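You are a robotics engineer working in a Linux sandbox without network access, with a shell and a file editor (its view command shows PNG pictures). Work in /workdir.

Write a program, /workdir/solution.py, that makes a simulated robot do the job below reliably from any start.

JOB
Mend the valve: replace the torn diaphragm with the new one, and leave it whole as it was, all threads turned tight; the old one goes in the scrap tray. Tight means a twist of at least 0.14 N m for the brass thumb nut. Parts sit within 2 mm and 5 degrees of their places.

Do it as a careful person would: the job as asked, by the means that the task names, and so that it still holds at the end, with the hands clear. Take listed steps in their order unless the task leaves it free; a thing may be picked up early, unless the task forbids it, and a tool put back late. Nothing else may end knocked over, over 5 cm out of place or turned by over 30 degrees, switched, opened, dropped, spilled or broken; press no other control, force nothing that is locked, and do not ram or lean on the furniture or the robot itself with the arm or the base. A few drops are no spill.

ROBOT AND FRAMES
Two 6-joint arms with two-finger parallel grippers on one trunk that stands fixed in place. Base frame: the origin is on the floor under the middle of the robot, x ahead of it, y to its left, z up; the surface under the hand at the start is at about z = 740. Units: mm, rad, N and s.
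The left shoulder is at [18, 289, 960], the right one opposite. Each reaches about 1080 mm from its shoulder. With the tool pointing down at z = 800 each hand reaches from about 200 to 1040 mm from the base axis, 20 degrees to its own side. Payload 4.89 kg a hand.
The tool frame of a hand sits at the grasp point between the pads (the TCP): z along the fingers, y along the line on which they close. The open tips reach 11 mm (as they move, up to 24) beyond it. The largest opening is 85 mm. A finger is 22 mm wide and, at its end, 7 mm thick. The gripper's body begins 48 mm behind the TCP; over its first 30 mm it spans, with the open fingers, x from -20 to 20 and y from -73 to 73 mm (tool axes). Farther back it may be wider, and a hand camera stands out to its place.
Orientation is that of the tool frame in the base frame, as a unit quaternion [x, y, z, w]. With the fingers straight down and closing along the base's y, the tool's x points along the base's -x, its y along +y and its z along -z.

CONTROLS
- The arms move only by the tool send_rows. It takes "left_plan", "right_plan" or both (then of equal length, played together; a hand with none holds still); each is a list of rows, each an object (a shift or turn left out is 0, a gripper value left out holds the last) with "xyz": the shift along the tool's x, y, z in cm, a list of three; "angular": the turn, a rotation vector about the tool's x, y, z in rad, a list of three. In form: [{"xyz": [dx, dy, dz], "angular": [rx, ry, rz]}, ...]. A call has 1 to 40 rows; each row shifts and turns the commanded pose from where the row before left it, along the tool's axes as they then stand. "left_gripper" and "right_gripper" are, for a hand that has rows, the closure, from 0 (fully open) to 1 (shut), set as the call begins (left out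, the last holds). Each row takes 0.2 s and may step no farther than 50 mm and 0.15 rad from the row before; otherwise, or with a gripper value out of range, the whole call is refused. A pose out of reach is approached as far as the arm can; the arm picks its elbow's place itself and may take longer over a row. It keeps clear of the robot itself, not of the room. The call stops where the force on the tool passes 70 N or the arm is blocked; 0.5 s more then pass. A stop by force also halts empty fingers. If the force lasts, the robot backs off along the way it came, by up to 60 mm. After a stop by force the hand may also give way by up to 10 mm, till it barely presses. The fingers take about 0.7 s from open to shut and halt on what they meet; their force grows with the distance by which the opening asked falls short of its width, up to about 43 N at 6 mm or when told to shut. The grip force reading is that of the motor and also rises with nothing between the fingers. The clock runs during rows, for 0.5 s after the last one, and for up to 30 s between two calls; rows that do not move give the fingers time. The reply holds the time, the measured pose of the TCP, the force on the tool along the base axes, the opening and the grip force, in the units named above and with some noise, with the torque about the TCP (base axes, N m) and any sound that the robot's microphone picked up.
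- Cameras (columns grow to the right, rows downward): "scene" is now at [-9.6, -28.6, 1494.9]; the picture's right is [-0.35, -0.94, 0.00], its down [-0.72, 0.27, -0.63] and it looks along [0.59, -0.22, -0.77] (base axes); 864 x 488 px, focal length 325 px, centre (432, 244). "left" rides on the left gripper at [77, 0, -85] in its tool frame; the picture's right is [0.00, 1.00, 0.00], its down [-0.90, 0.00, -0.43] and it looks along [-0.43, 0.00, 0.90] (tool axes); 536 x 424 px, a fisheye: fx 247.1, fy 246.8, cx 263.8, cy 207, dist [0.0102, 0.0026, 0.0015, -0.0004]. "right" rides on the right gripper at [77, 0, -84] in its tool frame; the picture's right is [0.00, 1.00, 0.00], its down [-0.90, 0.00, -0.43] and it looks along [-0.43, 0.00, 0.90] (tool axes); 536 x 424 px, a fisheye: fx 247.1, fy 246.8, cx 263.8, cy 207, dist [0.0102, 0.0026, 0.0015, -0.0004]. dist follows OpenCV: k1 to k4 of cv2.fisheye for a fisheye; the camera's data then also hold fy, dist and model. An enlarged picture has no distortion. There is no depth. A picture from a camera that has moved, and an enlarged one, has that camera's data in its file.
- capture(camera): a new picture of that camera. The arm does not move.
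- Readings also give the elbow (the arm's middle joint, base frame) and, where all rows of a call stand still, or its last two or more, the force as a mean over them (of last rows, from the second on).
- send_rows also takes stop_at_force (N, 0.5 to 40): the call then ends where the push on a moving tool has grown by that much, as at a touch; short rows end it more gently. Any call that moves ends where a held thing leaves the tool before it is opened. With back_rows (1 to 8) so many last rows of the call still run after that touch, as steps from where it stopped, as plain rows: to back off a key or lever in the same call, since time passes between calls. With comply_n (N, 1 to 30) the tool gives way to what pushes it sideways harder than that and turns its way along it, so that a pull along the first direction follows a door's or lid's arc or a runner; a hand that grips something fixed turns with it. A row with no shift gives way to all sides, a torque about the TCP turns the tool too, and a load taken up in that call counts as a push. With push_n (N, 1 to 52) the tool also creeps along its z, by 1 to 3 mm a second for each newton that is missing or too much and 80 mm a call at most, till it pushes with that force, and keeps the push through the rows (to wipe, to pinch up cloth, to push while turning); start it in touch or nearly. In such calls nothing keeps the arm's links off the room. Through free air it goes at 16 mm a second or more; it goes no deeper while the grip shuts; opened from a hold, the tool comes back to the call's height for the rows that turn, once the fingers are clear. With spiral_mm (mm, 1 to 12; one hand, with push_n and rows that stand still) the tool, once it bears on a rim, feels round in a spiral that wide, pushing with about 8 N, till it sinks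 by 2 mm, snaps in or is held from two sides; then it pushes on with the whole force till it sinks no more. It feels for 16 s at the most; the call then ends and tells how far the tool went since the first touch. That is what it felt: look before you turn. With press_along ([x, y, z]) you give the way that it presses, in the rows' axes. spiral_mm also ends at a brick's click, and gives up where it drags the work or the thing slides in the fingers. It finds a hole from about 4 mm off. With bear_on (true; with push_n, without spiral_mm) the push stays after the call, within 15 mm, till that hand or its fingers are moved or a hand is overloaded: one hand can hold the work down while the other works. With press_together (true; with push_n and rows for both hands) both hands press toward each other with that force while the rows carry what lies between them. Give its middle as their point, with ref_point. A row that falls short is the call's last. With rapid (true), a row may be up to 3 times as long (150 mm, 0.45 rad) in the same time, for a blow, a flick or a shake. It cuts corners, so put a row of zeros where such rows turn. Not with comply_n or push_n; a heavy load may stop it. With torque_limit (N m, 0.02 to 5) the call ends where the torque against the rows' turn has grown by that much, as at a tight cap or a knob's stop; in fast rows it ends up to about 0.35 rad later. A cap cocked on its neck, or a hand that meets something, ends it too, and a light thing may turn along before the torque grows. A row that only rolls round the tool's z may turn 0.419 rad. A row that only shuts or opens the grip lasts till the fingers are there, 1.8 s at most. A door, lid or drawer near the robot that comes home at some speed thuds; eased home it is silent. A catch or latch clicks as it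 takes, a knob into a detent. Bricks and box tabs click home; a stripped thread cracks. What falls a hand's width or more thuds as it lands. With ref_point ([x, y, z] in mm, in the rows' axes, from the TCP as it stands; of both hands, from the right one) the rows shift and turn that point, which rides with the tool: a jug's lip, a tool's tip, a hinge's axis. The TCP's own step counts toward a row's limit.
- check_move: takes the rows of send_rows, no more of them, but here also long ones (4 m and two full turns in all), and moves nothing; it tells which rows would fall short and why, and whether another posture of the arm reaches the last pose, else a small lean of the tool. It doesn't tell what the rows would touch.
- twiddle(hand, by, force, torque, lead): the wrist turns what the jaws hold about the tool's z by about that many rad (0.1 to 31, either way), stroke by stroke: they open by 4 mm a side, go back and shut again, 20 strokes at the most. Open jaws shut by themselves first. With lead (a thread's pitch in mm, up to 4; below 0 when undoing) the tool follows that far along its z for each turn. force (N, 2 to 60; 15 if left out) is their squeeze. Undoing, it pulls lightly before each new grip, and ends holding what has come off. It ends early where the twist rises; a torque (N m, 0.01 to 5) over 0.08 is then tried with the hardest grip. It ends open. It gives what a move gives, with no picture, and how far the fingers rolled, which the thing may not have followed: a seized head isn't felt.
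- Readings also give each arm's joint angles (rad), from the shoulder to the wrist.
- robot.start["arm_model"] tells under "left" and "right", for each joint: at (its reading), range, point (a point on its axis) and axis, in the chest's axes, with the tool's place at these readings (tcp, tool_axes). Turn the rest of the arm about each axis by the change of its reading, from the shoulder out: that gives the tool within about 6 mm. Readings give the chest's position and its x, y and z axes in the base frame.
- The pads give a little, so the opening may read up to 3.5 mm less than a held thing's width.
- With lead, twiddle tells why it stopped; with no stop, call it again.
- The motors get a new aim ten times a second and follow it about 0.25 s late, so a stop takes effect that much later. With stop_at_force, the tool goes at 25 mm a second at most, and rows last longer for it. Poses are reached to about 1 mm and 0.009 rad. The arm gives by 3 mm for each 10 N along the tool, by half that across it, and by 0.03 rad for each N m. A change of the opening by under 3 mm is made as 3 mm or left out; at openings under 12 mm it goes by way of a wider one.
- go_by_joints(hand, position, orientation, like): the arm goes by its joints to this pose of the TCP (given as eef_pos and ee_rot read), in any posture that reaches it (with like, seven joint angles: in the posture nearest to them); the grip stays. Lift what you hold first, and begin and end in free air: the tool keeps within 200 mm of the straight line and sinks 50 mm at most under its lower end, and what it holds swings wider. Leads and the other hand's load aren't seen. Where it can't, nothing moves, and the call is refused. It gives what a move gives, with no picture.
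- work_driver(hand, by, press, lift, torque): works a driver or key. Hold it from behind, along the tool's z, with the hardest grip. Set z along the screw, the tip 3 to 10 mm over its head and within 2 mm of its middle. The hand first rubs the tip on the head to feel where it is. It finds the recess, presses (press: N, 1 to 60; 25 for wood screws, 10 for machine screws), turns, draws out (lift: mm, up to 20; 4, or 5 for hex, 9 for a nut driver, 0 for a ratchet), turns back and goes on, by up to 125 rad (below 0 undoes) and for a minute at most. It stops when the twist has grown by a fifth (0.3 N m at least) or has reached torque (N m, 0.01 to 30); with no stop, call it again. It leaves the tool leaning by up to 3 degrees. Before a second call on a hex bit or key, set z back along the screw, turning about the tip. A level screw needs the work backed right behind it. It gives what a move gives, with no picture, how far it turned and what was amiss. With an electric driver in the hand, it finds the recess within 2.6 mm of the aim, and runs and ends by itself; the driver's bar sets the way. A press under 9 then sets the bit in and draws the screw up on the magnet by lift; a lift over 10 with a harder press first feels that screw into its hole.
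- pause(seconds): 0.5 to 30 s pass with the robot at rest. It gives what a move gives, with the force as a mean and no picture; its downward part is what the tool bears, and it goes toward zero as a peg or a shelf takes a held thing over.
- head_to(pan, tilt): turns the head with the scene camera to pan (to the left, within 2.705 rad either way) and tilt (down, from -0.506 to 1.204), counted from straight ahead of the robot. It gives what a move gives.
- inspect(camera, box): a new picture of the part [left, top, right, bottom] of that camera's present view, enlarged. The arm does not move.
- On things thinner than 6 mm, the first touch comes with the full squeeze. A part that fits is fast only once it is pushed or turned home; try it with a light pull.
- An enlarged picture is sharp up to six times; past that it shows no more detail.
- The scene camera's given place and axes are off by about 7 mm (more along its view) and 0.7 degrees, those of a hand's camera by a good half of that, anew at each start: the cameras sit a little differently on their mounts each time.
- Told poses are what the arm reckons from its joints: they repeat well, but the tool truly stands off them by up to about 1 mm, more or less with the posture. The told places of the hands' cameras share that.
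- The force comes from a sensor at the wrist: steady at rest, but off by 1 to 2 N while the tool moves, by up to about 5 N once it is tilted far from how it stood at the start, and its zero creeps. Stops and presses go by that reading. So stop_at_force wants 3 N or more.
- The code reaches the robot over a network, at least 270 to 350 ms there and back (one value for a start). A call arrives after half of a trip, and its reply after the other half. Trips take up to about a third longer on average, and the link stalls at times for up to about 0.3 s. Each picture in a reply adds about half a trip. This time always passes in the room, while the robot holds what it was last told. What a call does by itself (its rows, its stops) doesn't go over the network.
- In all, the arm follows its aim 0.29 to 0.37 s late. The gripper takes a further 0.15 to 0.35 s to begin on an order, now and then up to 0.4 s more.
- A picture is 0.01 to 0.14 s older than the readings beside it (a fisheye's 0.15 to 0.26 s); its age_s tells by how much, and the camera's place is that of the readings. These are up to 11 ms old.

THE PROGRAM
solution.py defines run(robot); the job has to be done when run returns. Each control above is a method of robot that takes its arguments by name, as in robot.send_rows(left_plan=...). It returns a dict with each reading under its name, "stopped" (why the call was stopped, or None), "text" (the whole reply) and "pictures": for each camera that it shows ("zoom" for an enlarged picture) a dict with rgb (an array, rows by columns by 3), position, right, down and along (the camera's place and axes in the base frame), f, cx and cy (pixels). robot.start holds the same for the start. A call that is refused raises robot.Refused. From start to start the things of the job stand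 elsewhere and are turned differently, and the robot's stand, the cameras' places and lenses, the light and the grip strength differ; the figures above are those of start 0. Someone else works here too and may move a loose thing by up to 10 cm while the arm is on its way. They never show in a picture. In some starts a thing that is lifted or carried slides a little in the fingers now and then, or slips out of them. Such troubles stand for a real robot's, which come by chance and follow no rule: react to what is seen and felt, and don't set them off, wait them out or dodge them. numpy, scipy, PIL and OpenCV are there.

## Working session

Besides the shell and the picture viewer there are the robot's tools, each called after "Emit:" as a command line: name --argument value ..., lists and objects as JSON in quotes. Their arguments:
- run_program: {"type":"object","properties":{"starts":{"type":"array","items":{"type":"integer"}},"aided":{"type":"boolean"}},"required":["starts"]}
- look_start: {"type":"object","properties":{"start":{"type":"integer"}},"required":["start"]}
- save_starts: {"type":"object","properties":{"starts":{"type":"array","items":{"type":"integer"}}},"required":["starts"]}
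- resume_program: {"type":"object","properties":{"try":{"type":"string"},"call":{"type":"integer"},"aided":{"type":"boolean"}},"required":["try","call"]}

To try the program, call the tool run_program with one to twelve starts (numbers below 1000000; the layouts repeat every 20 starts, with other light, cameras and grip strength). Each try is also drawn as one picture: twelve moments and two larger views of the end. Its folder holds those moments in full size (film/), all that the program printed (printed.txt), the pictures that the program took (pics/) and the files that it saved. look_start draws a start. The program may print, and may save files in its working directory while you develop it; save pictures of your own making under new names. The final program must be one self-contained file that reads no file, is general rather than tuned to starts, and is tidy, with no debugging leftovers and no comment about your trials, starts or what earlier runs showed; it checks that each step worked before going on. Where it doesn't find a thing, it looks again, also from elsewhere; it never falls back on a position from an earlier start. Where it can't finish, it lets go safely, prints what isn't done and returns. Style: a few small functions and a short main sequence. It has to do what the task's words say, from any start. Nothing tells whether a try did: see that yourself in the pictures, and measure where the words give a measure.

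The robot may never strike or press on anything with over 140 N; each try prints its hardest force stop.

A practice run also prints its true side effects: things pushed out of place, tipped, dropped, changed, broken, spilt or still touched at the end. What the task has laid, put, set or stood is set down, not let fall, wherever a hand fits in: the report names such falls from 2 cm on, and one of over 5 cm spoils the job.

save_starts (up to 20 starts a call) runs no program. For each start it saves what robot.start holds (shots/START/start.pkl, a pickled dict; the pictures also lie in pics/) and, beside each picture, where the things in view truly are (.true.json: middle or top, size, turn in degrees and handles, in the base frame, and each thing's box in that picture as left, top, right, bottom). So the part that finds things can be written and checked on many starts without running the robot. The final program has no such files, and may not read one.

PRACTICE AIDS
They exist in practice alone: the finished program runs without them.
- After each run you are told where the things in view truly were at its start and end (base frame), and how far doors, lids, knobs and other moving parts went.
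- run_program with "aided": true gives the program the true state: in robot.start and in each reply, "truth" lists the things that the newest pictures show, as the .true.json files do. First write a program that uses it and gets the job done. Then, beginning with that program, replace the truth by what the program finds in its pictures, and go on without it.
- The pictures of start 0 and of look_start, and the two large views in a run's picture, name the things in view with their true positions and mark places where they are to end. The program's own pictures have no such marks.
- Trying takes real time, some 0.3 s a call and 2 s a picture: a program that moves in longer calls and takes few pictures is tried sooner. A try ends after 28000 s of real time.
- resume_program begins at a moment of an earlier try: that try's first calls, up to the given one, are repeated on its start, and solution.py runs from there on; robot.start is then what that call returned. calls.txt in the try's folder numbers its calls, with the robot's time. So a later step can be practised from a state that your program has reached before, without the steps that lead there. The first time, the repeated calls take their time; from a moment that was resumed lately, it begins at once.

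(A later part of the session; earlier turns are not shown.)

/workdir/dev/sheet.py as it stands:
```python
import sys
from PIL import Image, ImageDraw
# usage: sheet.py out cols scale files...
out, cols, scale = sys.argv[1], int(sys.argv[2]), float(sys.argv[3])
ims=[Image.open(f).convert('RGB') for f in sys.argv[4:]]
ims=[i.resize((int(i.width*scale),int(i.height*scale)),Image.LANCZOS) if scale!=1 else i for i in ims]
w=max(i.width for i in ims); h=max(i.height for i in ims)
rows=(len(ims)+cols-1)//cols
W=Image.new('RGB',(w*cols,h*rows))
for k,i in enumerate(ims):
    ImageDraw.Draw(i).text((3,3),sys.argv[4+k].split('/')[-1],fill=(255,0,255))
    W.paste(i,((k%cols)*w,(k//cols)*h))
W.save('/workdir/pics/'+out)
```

```bash
cd /workdir && grep -E "cylinder" runs/023_start0/log.txt | cut -c1-210 | head -9; echo; grep -E "standing|calibrate|tray|torn|PRINT T|call" runs/023_start1/log.txt | cut -c1-210; echo;  grep -E "standing|calibrate|tray|torn|PRINT T|call" runs/023_start2/log.txt | cut -c1-210; echo; grep -E "new dia|tray" runs/023_start3/log.txt | cut -c1-210;  grep -E "standing|tray" runs/023_start[07]/log.txt | cut -c1-230
```

```text
[ 183   423s   547r] grasp air cylinder left [569.36 -50.4  845.37] [-89.69   0.     0.  ] 56
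[ 186   429s   552r] confirm air cylinder 1 at [569.42 -55.82 836.64] tilt 0.0 yaw 0.3 | err [-0.58  0.18 -0.36] tilt 0 yaw -90.0 False agree [0.98 0.35] ov33
[ 186   429s   552r] PRINT Trying again: the air cylinder is not where it was.
[ 196   451s   598r] recognise air cylinder [569.36 -50.4  836.64] at [569.41 -55.7  836.54] tilt 0.1 yaw 0.3 | err [-0.59  0.3  -0.46] tilt 0 yaw -90.0 agree [0.88 0.75] ov36
[ 196   451s   598r] grasp air cylinder left [569.39 -50.2  845.28] [-89.74   0.     0.  ] 56
[ 199   483s   617r] confirm air cylinder 1 at [569.55 -56.05 836.55] tilt 0.0 yaw 0.3 | err [-0.45 -0.05 -0.45] tilt 0 yaw -90.0 True agree [0.99 0.45] ov37
[ 201   490s   623r] take air cylinder [-0.95 -0.    8.65] lean -0.0 o 56.1
[ 206   497s   640r] hold air cylinder [ 0.   -0.19  8.58] lean 0.3  err [-1.02 -0.18 -0.22] tilt 0 yaw -90.0 True agree [0.86 0.45] ov38
[ 208   505s   650r] lower air cylinder -0.38 xy [-0.05  0.95] F [-0.9 -0.7 -2.6]

[   5    10s    36r] standing valve [855.47 213.94 750.  ] None agree [0.36 0.17] ov2
[   5    10s    46r] standing valve [751.98  59.77 750.  ] at [767.17  43.23 813.5 ] tilt 0.0 yaw -0.6 | err [ -2.83  -6.77 -48.5 ] tilt 0 yaw -90.0 agree [0.58 0.75] ov4
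[  21    60s    90r] calibrate right [770.56  50.95 739.61] 0.20 [-0.08  1.11 -8.84] agree [0.86 0.89] ov9
[  37    97s   124r] calibrate left [769.56  49.47 740.22] 0.22 [ 2.85 -0.34  2.22] agree [0.86 0.82] ov14
[  41   107s   134r] standing leaflet [936.53  -3.42 883.  ] at [1003.11  -43.53  872.75] tilt 60.0 yaw -3.6 | err [-19.89   1.47  -0.25] tilt 0 yaw -94.0 agree [0.51 0.58] ov16
[  41   107s   136r] standing scrap tray [ 817.53 -263.93  750.  ] at [ 819.19 -249.98  757.5 ] tilt 0.0 yaw 0.4 agree [0.85 0.81] ov18
[  41   107s   138r] standing piston rest [856.35 212.66 750.  ] at [858.4  219.59 746.  ] tilt 0.0 yaw 0.2 agree [1.   0.99] ov20
[ 246   568s   681r] grasp torn diaphragm right [769.56  49.47 836.27] [-15.   0.   0.] 12
[ 250   581s   689r] confirm torn diaphragm 1 at [770.17  51.17 814.07] tilt 0.0 yaw -0.6 | err [0.17 1.17 0.07] tilt 0 yaw -90.0 True agree [0.9  0.94] ov42
[ 252   587s   693r] take torn diaphragm [ 0.89  0.   22.22] lean -0.0 o 11.5
[ 253   592s   697r]    call send_rows right [771.4  51.7 914.4] F [-0.6, 0.2, 0.1] o 3.7 stopped in row 17 (right hand): the held thing left the tool; the comm 
[ 253   592s   697r] PRINT Trying again: the torn diaphragm slipped out of the fingers.
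[ 268   629s   729r] recognise torn diaphragm [771.01  53.85 823.44] at [771.76  55.8  815.61] tilt 152.2 yaw -113.2 | err [-0.24 -0.2   0.61] tilt 153 yaw 57.0 agree [0.93 0.97] ov45
[ 268   629s   748r] grasp torn diaphragm left [778.27  52.43 839.64] [99.64 -4.86 13.54] 40
[ 271   660s   767r] confirm torn diaphragm 1 at [771.77  55.67 815.61] tilt 152.2 yaw -105.7 | err [-0.23 -0.33  0.61] tilt 153 yaw 57.0 True agree [0.93 0.98] ov46
[ 273   666s   771r] take torn diaphragm [-3.   -0.   24.85] lean 150.3 o 40.0
[ 278   675s   783r] hold torn diaphragm [-4.54 -0.03 26.35] lean 151.3  err [-0.04 -0.47 -1.3 ] tilt 97 yaw 17.0 True agree [0.97 1.  ] ov47
[ 280   684s   789r] lower torn diaphragm -1.73 xy [ 0.25 -0.74] F [-1.6  0.3 -0.6]
[ 292   704s   810r] recognise torn diaphragm [ 609.8  -131.22  757.72] at [ 614.1  -146.87  746.86] tilt 178.4 yaw 96.5 | err [-0.9   0.13 -0.14] tilt 180 yaw 25.0 agree [0.94 0.96] ov50
[ 292   704s   810r] grasp torn diaphragm right [ 617.17 -137.56  766.42] [-108.23  -35.      0.  ] 40
[ 296   721s   822r] confirm torn diaphragm 1 at [ 615.21 -145.41  746.86] tilt 178.4 yaw 72.2 | err [ 0.21  1.59 -0.14] tilt 180 yaw 25.0 True agree [0.94 1.  ] ov51
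[ 298   727s   826r] take torn diaphragm [ 4.42  0.   21.15] lean 143.3 o 40.0
[ 303   733s   836r] hold torn diaphragm [ 2.42  0.51 21.54] lean 144.2  err [ 0.09  1.02 -0.12] tilt 90 yaw -19.0 True agree [0.91 1.  ] ov52
[ 305   741s   842r] lower torn diaphragm -0.87 xy [-0.17 -1.57] F [-0.8  0.6  2.3]
[ 318   770s   870r] recognise torn diaphragm [ 609.2  -132.07  759.21] None agree [0.19 0.91] ov55
[ 331   803s   900r] recognise torn diaphragm [ 617.01 -114.27  749.95] at [ 615.23 -112.42  746.71] tilt 179.8 yaw -28.9 | err [-0.77 -0.42 -0.29] tilt 180 yaw -17.0 agree [0.99 0.98] ov58
[ 331   803s   901r] grasp torn diaphragm right [ 605.52 -114.63  766.28] [ 13.23 -35.    -0.2 ] 40
[ 335   820s   912r] confirm torn diaphragm 1 at [ 616.49 -110.8   746.71] tilt 179.8 yaw -91.0 | err [ 0.49  1.2  -0.29] tilt 180 yaw -17.0 True agree [0.93 1.  ] ov59
[ 337   827s   917r] take torn diaphragm [ 3.6   0.   22.94] lean 144.6 o 39.6
[ 342   833s   926r] hold torn diaphragm [ 2.77  0.46 24.33] lean 145.2  err [-0.34  1.56 -1.09] tilt 91 yaw -104.0 True agree [0.98 1.  ] ov60
[ 344   842s   933r] lower torn diaphragm -3.04 xy [ 0.35 -0.3 ] F [-2.   0.8  2. ]
[ 357   870s   958r] recognise torn diaphragm [ 609.9  -130.84  756.92] at [ 590.98 -127.34  746.77] tilt 179.7 yaw -5.0 | err [-0.02 -0.34 -0.23] tilt 180 yaw -81.0 agree [0.95 1.  ] ov63
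[ 357   870s   959r] grasp torn diaphragm right [ 606.15 -124.58  762.93] [ 9.91 55.   -0.29] 40
[ 361   887s   969r] confirm torn diaphragm 1 at [ 592.43 -125.86  746.77] tilt 179.7 yaw -20.1 | err [ 1.43  1.14 -0.23] tilt 180 yaw -81.0 True agree [0.89 0.99] ov64
[ 363   893s   972r] take torn diaphragm [-3.28  0.   21.58] lean -124.6 o 40.0
[ 367   900s   981r] confirm scrap tray 1 at [ 820.52 -249.18  757.5 ] tilt 0.0 yaw 0.4 | err [0.52 0.82 0.5 ] tilt 0 yaw -90.0 False agree [0.5  0.88] ov65
[ 372   915s  1000r] standing scrap tray [ 808.02 -269.59  750.  ] at [ 819.58 -249.69  757.5 ] tilt 0.0 yaw 0.2 agree [0.71 0.69] ov67
[ 376   931s  1017r] confirm scrap tray 1 at [ 819.98 -249.29  757.5 ] tilt 0.0 yaw 0.4 | err [-0.02  0.71  0.5 ] tilt 0 yaw -90.0 False agree [0.49 0.9 ] ov68
[ 381   946s  1034r] standing scrap tray [ 807.97 -267.78  750.  ] at [ 819.55 -249.87  757.5 ] tilt 0.0 yaw 0.1 agree [0.72 0.69] ov70
[ 385   961s  1049r] confirm scrap tray 1 at [ 820.12 -249.29  757.5 ] tilt 0.0 yaw 0.3 | err [0.12 0.71 0.5 ] tilt 0 yaw -90.0 False agree [0.51 0.91] ov71
[ 390   976s  1067r] standing scrap tray [ 809.29 -277.74  750.  ] at [ 819.6  -249.92  757.5 ] tilt 0.0 yaw 0.2 agree [0.71 0.67] ov73
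[ 390   976s  1067r] throw_away raised the scrap tray is nowhere to be seen
[ 390   976s  1067r] PRINT Stopped: the scrap tray is nowhere to be seen.
[ 390   976s  1067r] PRINT Not done: throw away the torn diaphragm.
[ 395   992s  1084r] hold torn diaphragm [-4.05  0.48 23.42] lean -124.8  err [1.4  1.1  0.46] tilt 90 yaw -90.0 True agree [0.87 0.97] ov74
[ 397  1000s  1089r] lower torn diaphragm 0.67 xy [ 0.79 -0.43] F [ 0.5 -1.   1.1]

[   5     9s    27r] standing valve [708.65 118.76 750.  ] None agree [0.21 0.26] ov2
[   5     9s    54r] standing valve [637.65 -19.92 750.  ] at [618.66 -51.57 813.5 ] tilt 0.0 yaw -0.2 | err [ -1.34  -1.57 -48.5 ] tilt 0 yaw -90.0 agree [0.77 0.68] ov4
[  21    58s    97r] calibrate right [621.46 -50.93 740.51] 0.36 [ 1.62  1.17 -1.35] agree [0.85 0.86] ov9
[  37    94s   131r] calibrate left [619.82 -49.61 740.68] 0.07 [-0.01  2.08  1.32] agree [0.84 0.74] ov14
[  41   103s   140r] standing leaflet [839.46 122.48 883.  ] at [890.59  34.51 872.75] tilt 60.0 yaw -3.4 | err [-18.41   5.51  -0.25] tilt 0 yaw -93.0 agree [0.67 0.7 ] ov16
[  41   103s   143r] standing scrap tray [ 688.62 -314.44  750.  ] at [ 671.32 -347.66  757.5 ] tilt 0.0 yaw 3.5 agree [0.74 0.66] ov18
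[  41   103s   145r] standing piston rest [708.6  120.67 750.  ] at [710.   121.57 746.  ] tilt 0.0 yaw 0.1 agree [0.96 0.98] ov20
[ 252   566s   680r] grasp torn diaphragm right [619.82 -49.61 836.73] [-15.   0.   0.] 12
[ 254   578s   688r] PRINT Trying again: the right arm fell short.
[ 255   581s   690r] grasp torn diaphragm right [619.82 -49.61 836.73] [-15.   0.   0.] 12
[ 258   583s   693r] confirm torn diaphragm 1 at [621.48 -50.75 814.53] tilt 0.0 yaw -0.9 | err [ 1.48 -0.75  0.53] tilt 0 yaw -90.0 True agree [0.92 0.94] ov42
[ 260   593s   700r] take torn diaphragm [ 0.41 -0.   22.07] lean 0.0 o 11.7
[ 264   603s   712r] confirm scrap tray 1 at [ 673.62 -351.15  757.5 ] tilt 0.0 yaw 2.7 | err [ 3.62 -1.15  0.5 ] tilt 0 yaw -90.0 False agree [0.4  0.85] ov43
[ 266   615s   722r] PRINT Trying again: the left arm fell short.
[ 272   629s   739r] hold torn diaphragm [ 0.56 -0.29 22.24] lean 0.4  err [ 1.49 -0.8  -0.08] tilt 0 yaw -74.0 True agree [0.91 0.52] ov44
[ 274   637s   745r] lower torn diaphragm 0.48 xy [0.47 0.43] F [-0.2  0.3  0. ]
[ 279   642s   750r] confirm torn diaphragm 1 at [ 480.43 -188.89  746.85] tilt 0.0 yaw 14.1 | err [ 1.43 -0.89 -0.15] tilt 0 yaw -75.0 True agree [0.96 0.97] ov45
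    return np.all(np.abs(local(kit.tray.pose, part.place)) < (38, 58, 28))

[  41   109s   136r] standing scrap tray [ 706.66 -306.65  750.  ] at [ 719.68 -298.69  757.5 ] tilt 0.0 yaw 0.0 agree [0.84 0.72] ov18
[  54   142s   168r] recognise new diaphragm [641.6  116.26 749.82] at [639.35 114.04 746.89] tilt 1.3 yaw 141.0 | err [ 0.35  0.04 -0.11] tilt 0 yaw -178.0 agree [0.91 0.89] ov23
[ 256   613s   731r] confirm scrap tray 1 at [ 718.83 -301.54  757.5 ] tilt 0.0 yaw -0.5 | err [-1.17 -1.54  0.5 ] tilt 0 yaw -90.0 True agree [0.88 0.86] ov43
[ 265   626s   746r] grasp new diaphragm left [639.35 114.04 769.09] [-15.   0.   0.] 12
[ 269   638s   755r] confirm new diaphragm 1 at [639.4  113.88 746.89] tilt 0.0 yaw -1.0 | err [ 0.4  -0.12 -0.11] tilt 0 yaw -178.0 True agree [0.95 0.9 ] ov46
[ 272   646s   759r] PRINT Trying again: the fingers missed the new diaphragm.
[ 282   667s   780r] recognise new diaphragm [639.4  113.88 746.89] None agree [0.07 0.  ] ov49
[ 295   701s   808r] recognise new diaphragm [686.25 158.01 751.12] at [689.99 159.16 747.13] tilt 0.5 yaw -62.9 | err [-0.01 -0.84  0.13] tilt 0 yaw 175.0 agree [0.94 0.9 ] ov52
[ 295   701s   808r] grasp new diaphragm left [689.99 159.16 769.33] [-15.   0.   0.] 12
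[ 298   711s   816r] confirm new diaphragm 1 at [689.71 159.07 747.13] tilt 0.0 yaw -1.0 | err [-0.29 -0.93  0.13] tilt 0 yaw 175.0 True agree [0.97 0.91] ov53
[ 300   718s   821r] take new diaphragm [-1.01  0.   22.67] lean 0.3 o 11.5
[ 304   726s   831r] hold new diaphragm [-1.33 -0.52 23.32] lean 1.0  err [ 0.21 -1.29 -0.11] tilt 0 yaw 161.0 True agree [0.95 0.24] ov54
[ 306   734s   839r] lower new diaphragm 1.68 xy [0.77 0.23] F [0.9 0.3 0.7]
[ 314   747s   852r] confirm new diaphragm 2 at [670.72   0.06 815.23] tilt 3.7 yaw -16.8 | err [0.72 0.06 0.23] tilt 4 yaw 162.0 True agree [0.93 0.96] ov56
[ 314   747s   852r] ===== put_in new diaphragm at [670.72   0.06 815.23] tilt 3.7 yaw -16.8 | err [0.72 0.06 0.23] tilt 4 yaw 162.0
runs/023_start0/log.txt:[   5     9s    28r] standing valve [658.87 120.24 750.  ] None agree [0.31 0.11] ov2
runs/023_start0/log.txt:[   5     9s    43r] standing valve [600.32 -41.18 750.  ] at [569.98 -51.4  813.5 ] tilt 0.0 yaw 0.9 | err [ -0.02  -1.4  -48.5 ] tilt 0 yaw -90.0 agree [0.64 0.51] ov4
runs/023_start0/log.txt:[  41   102s   127r] standing leaflet [779.05  71.26 883.  ] at [806.29 -19.87 872.75] tilt 60.0 yaw -8.3 | err [-19.71   6.13  -0.25] tilt 0 yaw -98.0 agree [0.66 0.67] ov16
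runs/023_start0/log.txt:[  41   102s   129r] standing scrap tray [ 646.76 -323.69  750.  ] at [ 618.33 -347.33  757.5 ] tilt 0.0 yaw -0.3 agree [0.73 0.53] ov18
runs/023_start0/log.txt:[  41   102s   131r] standing piston rest [591.68  -7.01 750.  ] at [584.39 -34.09 746.  ] tilt 0.0 yaw -178.7 agree [0.59 0.88] ov20
runs/023_start0/log.txt:[ 266   650s   803r] confirm scrap tray 1 at [ 620.53 -349.02  757.5 ] tilt 0.0 yaw 0.1 | err [0.53 0.98 0.5 ] tilt 0 yaw -90.0 True agree [0.72 0.84] ov50
runs/023_start7/log.txt:[   5     9s    27r] standing valve [811.88 119.32 750.  ] None agree [0.46 0.33] ov2
runs/023_start7/log.txt:[   5     9s    55r] standing valve [720.82 -16.56 750.  ] at [722.62 -50.03 813.5 ] tilt 0.0 yaw 0.7 | err [  2.62  -0.03 -48.5 ] tilt 0 yaw -90.0 agree [0.77 0.75] ov4
runs/023_start7/log.txt:[  41   104s   141r] standing leaflet [904.96 104.4  883.  ] at [939.34  49.44 872.75] tilt 60.0 yaw 3.0 | err [-19.66   0.44  -0.25] tilt 0 yaw -87.0 agree [0.69 0.71] ov16
runs/023_start7/log.txt:[  41   104s   144r] standing scrap tray [ 750.99 -359.97  750.  ] at [ 767.76 -348.63  757.5 ] tilt 0.0 yaw -0.5 agree [0.76 0.66] ov18
runs/023_start7/log.txt:[  41   104s   146r] standing piston rest [808.58 119.1  750.  ] at [809.97 120.2  746.  ] tilt 0.0 yaw 0.0 agree [0.93 0.99] ov20
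runs/023_start7/log.txt:[ 250   565s   689r] confirm scrap tray 1 at [ 769.56 -350.46  757.5 ] tilt 0.0 yaw -0.2 | err [-0.44 -0.46  0.5 ] tilt 0 yaw -90.0 True agree [0.82 0.86] ov43
```

```bash
cd /workdir && python3 dev/sheet.py a.png 4 0.8 runs/023_start0/ov_033* runs/023_start1/ov_065* runs/023_start2/ov_043* runs/023_start3/ov_043* runs/023_start0/ov_020* runs/023_start1/ov_044* runs/023_start3/ov_056* runs/023_start1/ov_060*; grep -h "hold\|take " runs/023_start[0127]/log.txt | cut -c20-150 | awk '{printf "%s\n",$0}' | grep -v "torn" | sed 's/True agree//; s/tilt.*yaw [-0-9.]*//' | head -70
```

```text
] take front thumb nut [ 0.28  0.   18.34] lean 0.0 o 20.4
] hold front thumb nut [ 1.4  -0.19 18.63] lean -1.0  err [-0.45  0.14 -0.33]   [1. 1.] ov25
] take back thumb nut [ 0.66 -0.   18.74] lean -0.5 o 20.4
] hold back thumb nut [ 1.64 -0.23 18.99] lean -1.3  err [-0.41 -0.19 -0.73]   [0.98 1.  ] ov28
] take cover [ 0.19  0.   13.41] lean -0.2 o 56.1
] hold cover [ 0.28 -0.22 13.36] lean -0.2  err [-0.93 -0.14  0.31]   [0.94 0.96] ov31
] take air cylinder [-0.95 -0.    8.65] lean -0.0 o 56.1
] hold air cylinder [ 0.   -0.19  8.58] lean 0.3  err [-1.02 -0.18 -0.22]   [0.86 0.45] ov38
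] take guide plate [-0.48  0.   17.87] lean -0.1 o 56.1
] hold guide plate [-0.56 -0.31 17.62] lean 0.3  err [-0.36 -0.82  0.17]   [0.83 0.87] ov44
] take thrust pad [ 0.79 -0.   20.35] lean -0.2 o 25.5
] hold thrust pad [ 0.57 -0.2  21.48] lean 0.1  err [-0.59 -0.06 -0.84]   [0.95 0.9 ] ov47
] take new diaphragm [-0.27 -0.   22.5 ] lean 0.2 o 12.0
] hold new diaphragm [-0.27 -0.31 22.68] lean 0.5  err [-0.49 -0.58 -0.71]   [0.86 0.5 ] ov54
] take thrust pad [-0.64  0.   19.7 ] lean -0.1 o 26.1
] hold thrust pad [-0.99 -0.14 20.68] lean 0.1  err [-0.38 -0.56 -0.68]   [0.98 0.87] ov58
] take guide plate [-0.42 -0.   17.1 ] lean 0.1 o 56.1
] hold guide plate [-0.3  -0.22 17.57] lean 0.4  err [-0.88 -0.9  -0.49]   [0.87 1.  ] ov62
] take front thumb nut [ 0.4  -0.   19.58] lean 0.1 o 21.6
] hold front thumb nut [ 0.6   0.19 20.03] lean -0.3  err [-0.81  0.15 -0.48]   [0.99 1.  ] ov25
] take back thumb nut [-0.24  0.   19.78] lean 0.0 o 22.1
] hold back thumb nut [-0.83  0.16 20.09] lean -0.8  err [-0.94 -0.32  0.1 ]   [0.98 1.  ] ov28
] take cover [ 0.37 -0.   12.63] lean 0.1 o 55.9
] hold cover [ 0.47  0.15 12.39] lean 0.0  err [-0.95  0.12  1.16]   [0.95 0.98] ov31
] take air cylinder [0.39 0.   8.88] lean 0.2 o 55.9
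] hold air cylinder [0.72 0.12 8.42] lean 0.3  err [-0.02  0.36  0.49]   [0.89 0.93] ov34
] take guide plate [-0.27  0.   18.88] lean 0.0 o 55.9
] hold guide plate [-0.71  0.06 18.42] lean 0.1  err [-0.25 -0.53 -0.16]   [0.89 0.88] ov37
] take thrust pad [ 0.46 -0.   19.97] lean -0.2 o 25.3
] hold thrust pad [-0.33  0.12 22.14] lean -0.3  err [ 0.28 -0.72 -0.01]   [0.98 0.94] ov40
] take front thumb nut [-0.43 -0.   19.42] lean -0.1 o 20.4
] hold front thumb nut [-0.54  0.5  20.11] lean -1.1  err [-0.13  0.58  0.37]   [0.96 1.  ] ov25
] take back thumb nut [-0.24 -0.   19.62] lean -0.2 o 20.4
] hold back thumb nut [ 0.16  0.51 20.16] lean -0.5  err [-1.02  0.61 -0.4 ]   [0.98 1.  ] ov28
] take cover [-0.58 -0.   13.17] lean -0.0 o 56.1
] hold cover [-0.36  0.48 13.15] lean -0.2  err [-0.19  0.37  0.56]   [0.96 0.99] ov31
] take air cylinder [ 0.4  -0.    8.91] lean -0.4 o 56.1
] hold air cylinder [-0.27  0.46  9.12] lean -0.5  err [0.2  0.6  0.41]   [0.88 0.93] ov34
] take guide plate [-0.21 -0.   17.72] lean 0.3 o 56.1
] hold guide plate [-0.15  0.45 17.55] lean 0.4  err [-0.21  0.85  0.4 ]   [0.9  0.86] ov37
] take thrust pad [-0.12  0.   19.72] lean 0.3 o 25.5
] hold thrust pad [-0.8   0.55 20.54] lean 0.3  err [ 0.05  0.32 -0.24]   [0.97 0.94] ov40
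] take front thumb nut [ 0.12  0.   18.86] lean -0.1 o 20.4
] hold front thumb nut [-0.33 -0.5  19.44] lean -1.0  err [-0.44  0.19  0.21]   [0.97 0.96] ov25
] take back thumb nut [ 0.19  0.   19.58] lean 0.1 o 20.4
] hold back thumb nut [-0.58 -0.51 19.9 ] lean -1.1  err [ 0.1  -0.31 -0.17]   [0.97 1.  ] ov28
] take cover [ 0.57 -0.   13.03] lean 0.3 o 56.0
] hold cover [ 0.22 -0.52 12.89] lean 0.2  err [-0.03 -0.54  0.32]   [0.94 0.99] ov31
] take air cylinder [-0.17  0.    8.18] lean -0.1 o 56.0
] hold air cylinder [-0.24 -0.54  8.27] lean -0.1  err [-0.13 -0.2   0.06]   [0.89 0.93] ov34
] take guide plate [ 0.12  0.   16.98] lean 0.3 o 56.0
] hold guide plate [-0.07 -0.51 17.04] lean 0.4  err [ 0.61 -0.04  0.04]   [0.85 0.87] ov37
] take thrust pad [ 0.91 -0.   18.77] lean -0.2 o 25.6
] hold thrust pad [ 0.31 -0.46 19.71] lean -0.1  err [ 0.12 -0.68 -0.14]   [0.97 0.94] ov40
] take new diaphragm [ 0.86  0.   22.33] lean 0.2 o 11.6
] hold new diaphragm [ 0.18 -0.53 23.4 ] lean 1.0  err [ 0.77 -0.62 -1.19]   [0.96 0.43] ov47
] take thrust pad [-0.25 -0.   19.1 ] lean 0.1 o 25.6
] hold thrust pad [-0.55 -0.45 19.75] lean -0.9  err [ 0.76 -0.65 -0.36]   [0.99 0.91] ov51
] take guide plate [-0.25 -0.   16.1 ] lean -0.0 o 56.0
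] hold guide plate [-0.42 -0.49 16.37] lean 0.2  err [ 0.26 -0.33 -0.24]   [0.86 0.95] ov55
] take air cylinder [-0.46 -0.    7.5 ] lean 0.1 o 56.0
] hold air cylinder [-0.26 -0.55  7.81] lean 0.0  err [ 0.5  -0.12 -0.05]   [0.89 0.92] ov59
] take cover [-0.15 -0.   12.55] lean -0.2 o 56.0
] hold cover [-0.41 -0.54 12.92] lean -0.3  err [0.12 0.06 0.3 ]   [0.92 0.99] ov67
] take front thumb nut [ 0.61 -0.   19.09] lean -0.1 o 22.0
] hold front thumb nut [ 0.51 -0.42 19.47] lean -1.2  err [-0.45 -0.62 -0.51]   [0.98 0.93] ov71
] take back thumb nut [-0.88  0.   18.8 ] lean 0.3 o 22.0
] hold back thumb nut [-0.84 -0.43 19.55] lean -0.6  err [ 0.11  0.31 -0.52]   [1.   0.96] ov77
```

View /workdir/pics/a.png

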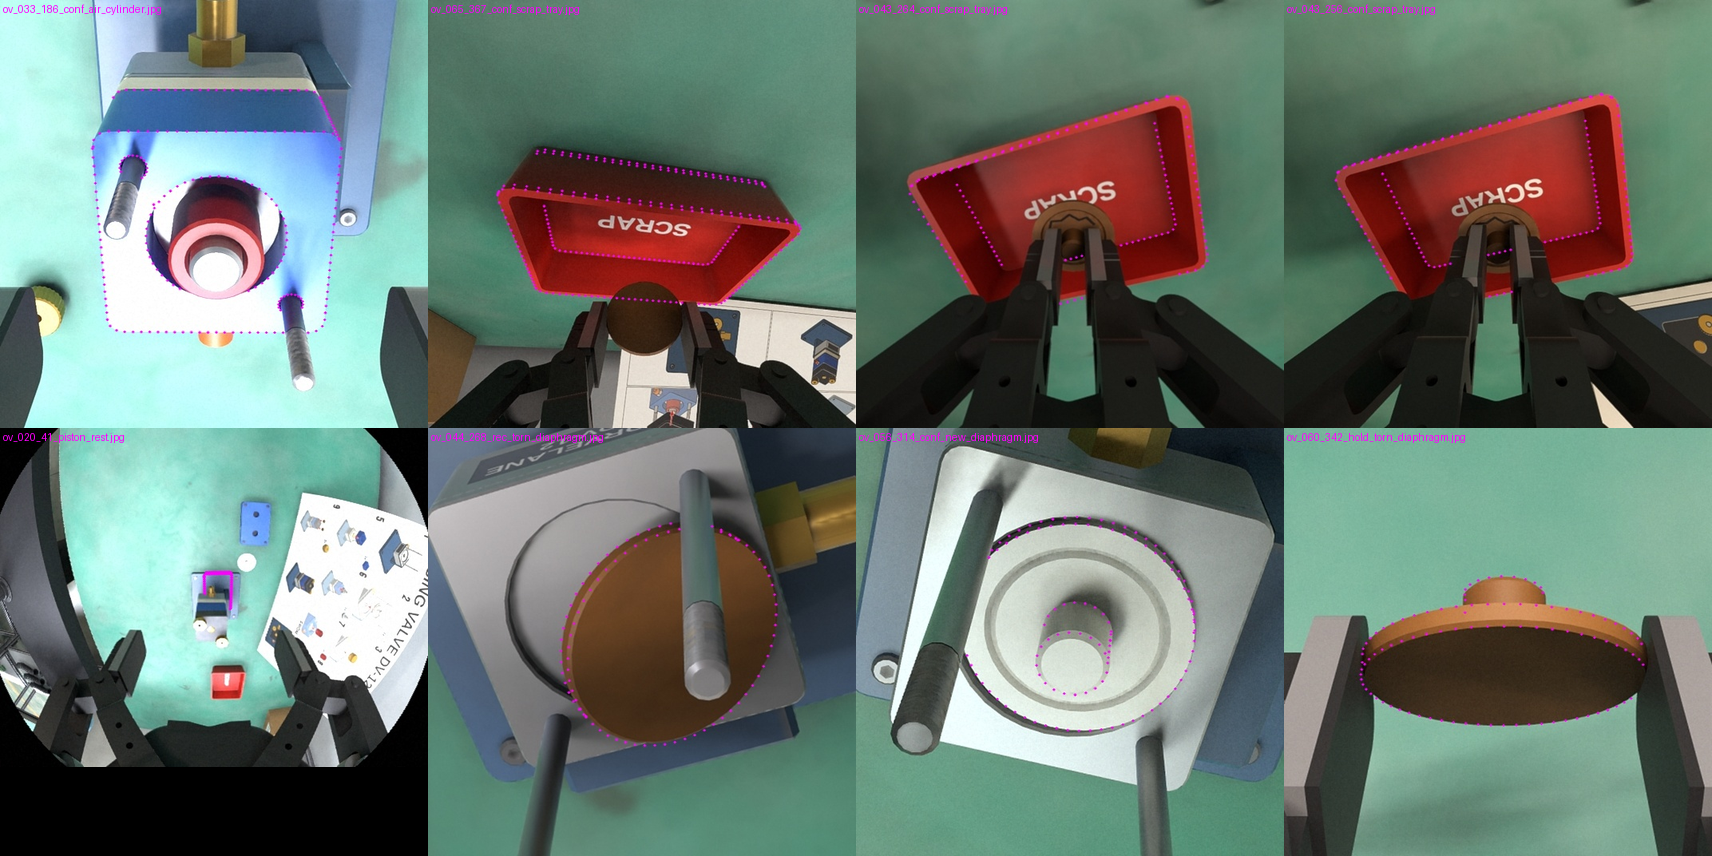

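```bash
cd /workdir && cat build.sh && wc -l src/*.py dev/*.py && cat src/a_head.py src/b_shapes.py src/c_models.py
```

```text
#!/bin/bash
# build.sh [extra files...]  -> solution.py
cd /workdir; cat src/*.py "$@" > solution.py; python3 -m py_compile solution.py && wc -l solution.py
    95 src/a_head.py
   125 src/b_shapes.py
   118 src/c_models.py
   203 src/d_vision.py
   139 src/e_arm.py
   251 src/f_cell.py
   380 src/g_handle.py
    77 src/h_job.py
    16 dev/e1.py
    23 dev/e10.py
    31 dev/e2.py
    37 dev/e3.py
    30 dev/e4.py
    32 dev/e5.py
    29 dev/e6.py
    30 dev/e7.py
    28 dev/e8.py
    28 dev/e9.py
    21 dev/fitdims.py
    92 dev/harness.py
    70 dev/lib0.py
    56 dev/p1.py
     2 dev/p2.py
    28 dev/p3.py
    99 dev/p4.py
   165 dev/p5.py
    34 dev/redo.py
     1 dev/s_dump.py
    16 dev/s_r.py
     2 dev/s_survey.py
    13 dev/sheet.py
     5 dev/sub.py
    22 dev/t1.py
    16 dev/t2.py
    18 dev/t3.py
    31 dev/t4.py
    25 dev/t5.py
    21 dev/t6.py
     5 dev/t7.py
    19 dev/t8.py
    26 dev/vt.py
  2459 total
"""Replace the diaphragm of the DV-12 dosing valve.

The hand cameras find each thing by fitting a model of it to their pictures. Every part is
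looked at before it is gripped, in the hand before it is fitted, and after it is let go; one
that is missing or has slipped is searched for and picked up again.

Lengths are in mm, and poses are 4x4 matrices in the robot's base frame.
"""
from collections import namedtuple
from functools import lru_cache
from itertools import product

import cv2
import numpy as np
from scipy.optimize import least_squares
from scipy.spatial.transform import Rotation

BENCH = 740.0
UP = np.array([0.0, 0.0, 1.0])


class Trouble(Exception):
    """A step went wrong and may be tried again."""


class Stuck(Exception):
    """The job cannot go on."""


# ---------------------------------------------------------------- poses

def pose_at(place=(0, 0, 0), turn=(0, 0, 0)):
    """The pose with that origin, turned by that rotation vector."""
    pose = np.eye(4)
    pose[:3, :3] = Rotation.from_rotvec(turn).as_matrix()
    pose[:3, 3] = place
    return pose


def turned(place, yaw=0.0, pitch=0.0, roll=0.0):
    pose = pose_at(place)
    pose[:3, :3] = Rotation.from_euler("ZYX", [yaw, pitch, roll]).as_matrix()
    return pose


def spun(pose, angle):
    return pose @ pose_at(turn=(0, 0, angle))


def shifted(pose, by):
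    return pose_at(by) @ pose


def carried(pose, points):
    """Points of the pose's own frame, in the frame that the pose is given in."""
    return np.asarray(points, float) @ pose[:3, :3].T + pose[:3, 3]


def local(pose, points):
    return (np.asarray(points, float) - pose[:3, 3]) @ pose[:3, :3]


def nudged(pose, step, axes, pivot):
    """The pose shifted by step[:3] and turned about its point pivot by step[3:], along the axes."""
    out = pose_at(turn=axes @ step[3:]) @ pose
    return shifted(out, carried(pose, pivot) - carried(out, pivot) + axes @ step[:3])


def yaw_of(pose):
    return np.arctan2(pose[1, 0] - pose[0, 1], pose[0, 0] + pose[1, 1])


def tilt_of(pose):
    return np.arccos(np.clip(pose[2, 2], -1, 1))


def wrapped(angle):
    return (angle + np.pi) % (2 * np.pi) - np.pi


def gap(a, b):
    """The level distance between two places."""
    return np.hypot(a[0] - b[0], a[1] - b[1])


def lattice(halves, step):
    """Points at that spacing in a box round the origin."""
    ticks = [np.arange(-round(half / step), round(half / step) + 1) * step for half in halves]
    return np.stack(np.meshgrid(*ticks), -1).reshape(-1, 3)


def circle(count):
    return np.arange(count) * 2 * np.pi / count


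# ---------------------------------------------------------------- shapes

# An upright prism with rounded corners. Its colour is a name, None if unknown, or HOLE
# for a cut-out. The edges of one that is not edged are not looked for in pictures.
Prism = namedtuple("Prism", "half_x half_y corner low high colour x y edged", defaults=(0, 0, True))
HOLE = "hole"


def disc(diameter, low, high, colour, x=0, y=0, edged=True):
    return Prism(diameter / 2, diameter / 2, diameter / 2, low, high, colour, x, y, edged)


def bevelled(prism, by):
    """The prism with its rims broken, as a narrower one and a shorter one."""
    return [prism._replace(half_x=prism.half_x - by, half_y=prism.half_y - by, corner=prism.corner - by),
            prism._replace(low=prism.low + by, high=prism.high - by)]


def prism_distance(prism, points, longer=0.0):
    dx = np.abs(points[..., 0] - prism.x) - prism.half_x + prism.corner
    dy = np.abs(points[..., 1] - prism.y) - prism.half_y + prism.corner
    side = np.hypot(np.maximum(dx, 0), np.maximum(dy, 0)) + np.minimum(np.maximum(dx, dy), 0)
    end = np.maximum(prism.low - points[..., 2], points[..., 2] - prism.high)
    return np.maximum(side - prism.corner, end - longer)


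def outline(prism):
    """Points about evenly spread round a prism, and the outward normals there."""
    inset = np.array([prism.half_x, prism.half_y]) - prism.corner
    arcs = []
    for quarter, signs in zip(circle(4), [(1, 1), (-1, 1), (-1, -1), (1, -1)]):
        angles = quarter + np.linspace(0, np.pi / 2, 12)
        arcs.append(prism.corner * np.c_[np.cos(angles), np.sin(angles)] + inset * signs)
    ring = np.vstack(arcs + [arcs[0][:1]]) + [prism.x, prism.y]
    run = np.r_[0, np.cumsum(np.linalg.norm(np.diff(ring, axis=0), axis=1))]
    ticks = np.linspace(0, run[-1], int(np.clip(run[-1] / 2, 20, 100)), endpoint=False)
    points = np.c_[np.interp(ticks, run, ring[:, 0]), np.interp(ticks, run, ring[:, 1])]
    along = np.roll(points, -1, 0) - np.roll(points, 1, 0)
    along /= np.linalg.norm(along, axis=1, keepdims=True)
    return points, np.c_[along[:, 1], -along[:, 0]]


def at_height(points, z):
    return np.c_[points, np.broadcast_to(z, len(points))]


def filling(prism, step):
    """Points that fill a prism, its faces included."""
    spans = [(prism.x - prism.half_x, prism.x + prism.half_x),
             (prism.y - prism.half_y, prism.y + prism.half_y), (prism.low, prism.high)]
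    ticks = [np.linspace(a, b, int(np.ceil((b - a) / step)) + 1) for a, b in spans]
    points = np.stack(np.meshgrid(*ticks), -1).reshape(-1, 3)
    return points[prism_distance(prism, points) < 0.2 * step]


class Shape:
    """A rigid thing made of prisms."""

    def __init__(self, *prisms):
        self.prisms = prisms
        self.solids = [p for p in prisms if p.colour != HOLE]
        self.holes = [p for p in prisms if p.colour == HOLE]
        self.rings = [(p, *outline(p)) for p in prisms]
        self.rims = [(p, np.vstack([at_height(ring, p.low), at_height(ring, p.high)]))
                     for p, ring, _ in self.rings if p.colour != HOLE]
        self.hull = np.vstack([rim for _, rim in self.rims])
        faces = [z for p in self.solids if p.colour for z in (p.low, p.high)]
        self.middle = (min(faces) + max(faces)) / 2 * UP
        self.radius = np.linalg.norm(self.hull - self.middle, axis=1).max()

    def distance(self, points):
        far = np.min([prism_distance(p, points) for p in self.solids], axis=0)
        for hole in self.holes:
            far = np.maximum(far, -prism_distance(hole, points, longer=0.5))
        return far

    def edges(self, eye):
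        """Points on the rims and on the side contours as seen from eye, with their directions."""
        points, ways = [], []
        for p, ring, normal in self.rings:
            if not p.edged:
                continue
            for z in (p.low, p.high):
                points.append(at_height(ring, z))
                ways.append(at_height(normal[:, ::-1] * [-1, 1], 0))
            facing = np.einsum("ij,ij->i", eye[:2] - ring, normal) > 0
            for k in np.flatnonzero((facing != np.roll(facing, 1)) & (p.colour != HOLE)):
                heights = np.arange(p.low + 1, p.high - 0.5, 2)
                points.append(at_height(np.tile(ring[k], (len(heights), 1)), heights))
                ways.append(np.tile(UP, (len(heights), 1)))
        return np.vstack(points), np.vstack(ways)

    @lru_cache(None)
    def skin(self):
        """Points on the bare faces, and the name of the colour at each."""
        found, colours = [], []
        for p, ring, normal in self.rings:
            if p.colour in (HOLE, None):
                continue
            ring, normal, centre = ring[::4], normal[::4], np.array([p.x, p.y])
            faces = [(at_height(ring, (p.low + p.high) / 2), at_height(normal, 0))]
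            for (z, outward), share in product([(p.low, -UP), (p.high, UP)], (0.4, 0.65, 0.88)):
                faces.append((at_height(centre + (ring - centre) * share, z), outward))
            for points, outward in faces:
                bare = (self.distance(points + 0.3 * outward) > 0) & (self.distance(points - 0.3 * outward) < 0)
                found.append(points[bare])
                colours += [p.colour] * bare.sum()
        return np.vstack(found), np.array(colours)


def in_sight(eye, points, bodies):
    """Which points no body (shape, pose) hides from the eye."""
    length = np.linalg.norm(eye - points, axis=1, keepdims=True)
    way = (eye - points) / length
    steps = np.minimum(np.r_[0.6, 1.2, 2:12:2, 12:60:4, 60:170:7], length)
    trail = points[:, None] + steps[..., None] * way[:, None]
    free = np.ones(len(points), bool)
    for shape, pose in bodies:
        aside = np.linalg.norm(np.cross(carried(pose, shape.middle) - points, way), axis=1)
        near = free & (aside < shape.radius)
        if near.any():
            free[near] = shape.distance(local(pose, trail[near])).min(axis=1) > -0.15
    return free


# ---------------------------------------------------------------- the things of the job

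# A way to hold a part: the point between the pads, the part's width there, how far the tips
# reach past that point, and the directions in which the jaws may close (all in its own frame).
Grip = namedtuple("Grip", "point width depth ways")
STUDS = [(-19, 19), (19, -19)]
STUD_TOP, THREAD_PITCH = 140, 0.8
TRAY_FLOOR = 4
ROUND = circle(24)


class Thing:
    """Something on the bench. stance is how it stands on its spot; its pose is None while unknown."""

    def __init__(self, name, colour, *prisms, stance=np.eye(4)):
        self.name, self.colour, self.shape, self.stance = name, colour, Shape(*prisms), stance
        self.pose, self.last_place, self.round = None, None, False

    @property
    def place(self):
        return carried(self.pose, self.shape.middle)

    def lose(self):
        """Its pose is no longer trusted; the search for it will begin where it was."""
        self.last_place, self.pose = self.place, None


class Part(Thing):
    """A loose part of the valve, with its seat there and the turns in which it fits.

    On its way down it first meets the valve entry mm above its seat, and stops rest mm above it.
    """

    def __init__(self, name, colour, seat, entry, spins, grips, *prisms, rest=0):
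        super().__init__(name, colour, *prisms)
        self.seat, self.entry, self.rest, self.spins, self.grips = pose_at(seat), entry, rest, spins, grips
        self.round = spins is ROUND


def block(high, colour):
    return Prism(28, 28, 4, 0, high, colour)


def stud_holes(diameter, high):
    return [disc(diameter, 0, high, HOLE, x, y) for x, y in STUDS]


def diaphragm(name, colour):
    grips = [Grip((0, 0, 10), 12, 5, ROUND), Grip((0, 0, 1.5), 40, 5, ROUND)]
    return Part(name, colour, (0, 0, 67), 3, ROUND, grips, disc(40, 0, 3, colour), disc(11.6, 3, 13.7, colour))


def thumb_nut(name, x, y):
    return Part(name, "brass", (x, y, 132), 3, ROUND, [Grip((0, 0, 10), 22, 7, ROUND)],
                *bevelled(disc(21.6, 5, 15, "brass"), 0.65), disc(12, 0, 5, "brass"), disc(5.2, 0, 15, HOLE), rest=5)


class Kit:
    """The valve, its parts, and what else stands on the bench."""

    def __init__(self):
        self.valve = Thing(
            "valve", "slate", Prism(60, 60, 6, 0, 8, "slate"), Prism(28, 28, 4, 42, 70, "grey"),
            disc(42, 67, 70, HOLE), Prism(5, 24, 1, 8, 66, "slate", 33, 0, False),
            Prism(7, 10, 3, 49, 64, "brass", 0, 38, False), *(disc(5, 70, STUD_TOP, "grey", x, y) for x, y in STUDS))
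        self.tray = Thing("scrap tray", "red", Prism(50, 70, 8, 33, 35, "red"), Prism(43, 63, 6, 0, 2, "red"),
                          Prism(46, 66, 6, 8, 33, "red", edged=False), Prism(43, 63, 4, TRAY_FLOOR, 150, HOLE, edged=False))
        self.rest = Thing("piston rest", "blue", Prism(30, 45, 4, 0, 12, "blue"))
        self.leaflet = Thing("leaflet", "white", Prism(152, 210, 1, -1, 0, "white"),
                             Prism(152, 210, 1, -150, -1, None, edged=False), stance=turned((0, 0, 133), 0, -np.pi / 3))
        self.old, self.new = diaphragm("torn diaphragm", "brass"), diaphragm("new diaphragm", "white")
        self.pad = Part("thrust pad", "brass", (0, 0, 70), 11, ROUND, [Grip((0, 0, 8), 26, 5, ROUND)],
                        *bevelled(disc(26, 0, 14, "brass"), 0.8), disc(13, 0, 10, HOLE))
        self.guide = Part("guide plate", "white", (0, 0, 70), 70, circle(2), [Grip((0, 0, 7), 56, 4, circle(4))],
                          *bevelled(block(12, "white"), 0.7), *stud_holes(6.8, 12), disc(28, 0, 12, HOLE))
        beside_port = [Grip((x, 0, 15), 56, 7, circle(2) + np.pi / 2) for x in (-20, 20)]
        self.cylinder = Part("air cylinder", "blue", (0, 0, 82), 58, circle(1), [Grip((0, 0, 15), 56, 11, circle(2))] + beside_port,
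                             block(30, "blue"), Prism(5, 5.5, 1, 13, 23, "red", 0, -33.5, False), *stud_holes(6.2, 30),
                             disc(34, 10, 30, HOLE), disc(11, 4, 10, HOLE), disc(28, 0, 4, HOLE))
        self.piston = Part("piston", "grey", (0, 0, 84), 18, ROUND, [Grip((0, 0, 37), 12, 5, ROUND)],
                           disc(10, 0, 10, "grey"), disc(33, 10, 19, "grey"), disc(12, 19, 42, "grey"))
        self.sleeve = Part("stroke sleeve", "red", (0, 0, 103), 23, ROUND, [Grip((0, 0, 15), 22, 4, ROUND)],
                           disc(22, 0, 19, "red"), disc(13, 0, 19, HOLE))
        self.cover = Part("cover", "dark", (0, 0, 112), 28, circle(2), [Grip((0, 0, 10), 56, 7, circle(4))],
                          block(20, "dark"), disc(12, 20, 20.5, "brass"), *stud_holes(6.2, 20), disc(24, 0, 15, HOLE))
        self.nuts = [thumb_nut(f"{which} thumb nut", x, y) for which, (x, y) in zip(("front", "back"), STUDS)]
        self.stack = [self.old, self.pad, self.guide, self.cylinder, self.piston, self.sleeve, self.cover, *self.nuts]
        self.things = [self.valve, self.tray, self.rest, self.leaflet, self.new, *self.stack]
        self.riders = [self.piston, self.sleeve]  # they stay in the cylinder when it is taken off
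        self.shunned = []                         # places on the bench that proved not to be free

    def whole_valve(self):
        """The assembled valve as one thing."""
        prisms = list(self.valve.shape.solids[:4])
        for part in [self.guide, self.cylinder, self.cover, *self.nuts]:
            x, y, z = part.seat[:3, 3]
            kept = part.shape.prisms if part in self.nuts else part.shape.solids
            prisms += [p._replace(x=p.x + x, y=p.y + y, low=p.low + z, high=p.high + z) for p in kept]
        return Thing("valve", "slate", *prisms)

    def seat(self, part):
        return self.valve.pose @ part.seat

    def bodies(self, *but):
        for rider in self.riders:
            carrier = self.cylinder.pose
            rider.pose = None if carrier is None else carrier @ np.linalg.inv(self.cylinder.seat) @ rider.seat
        return [(thing.shape, thing.pose) for thing in self.things if thing.pose is not None and thing not in but]

    def room(self, places, *but):
        """How far each place is from the nearest known thing, up to 100 mm."""
        room = np.full(len(places), 100.0)
        for shape, pose in self.bodies(*but):
            near = np.linalg.norm(places - carried(pose, shape.middle), axis=1) < shape.radius + 100
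            room[near] = np.minimum(room[near], shape.distance(local(pose, places[near])))
        return room
```

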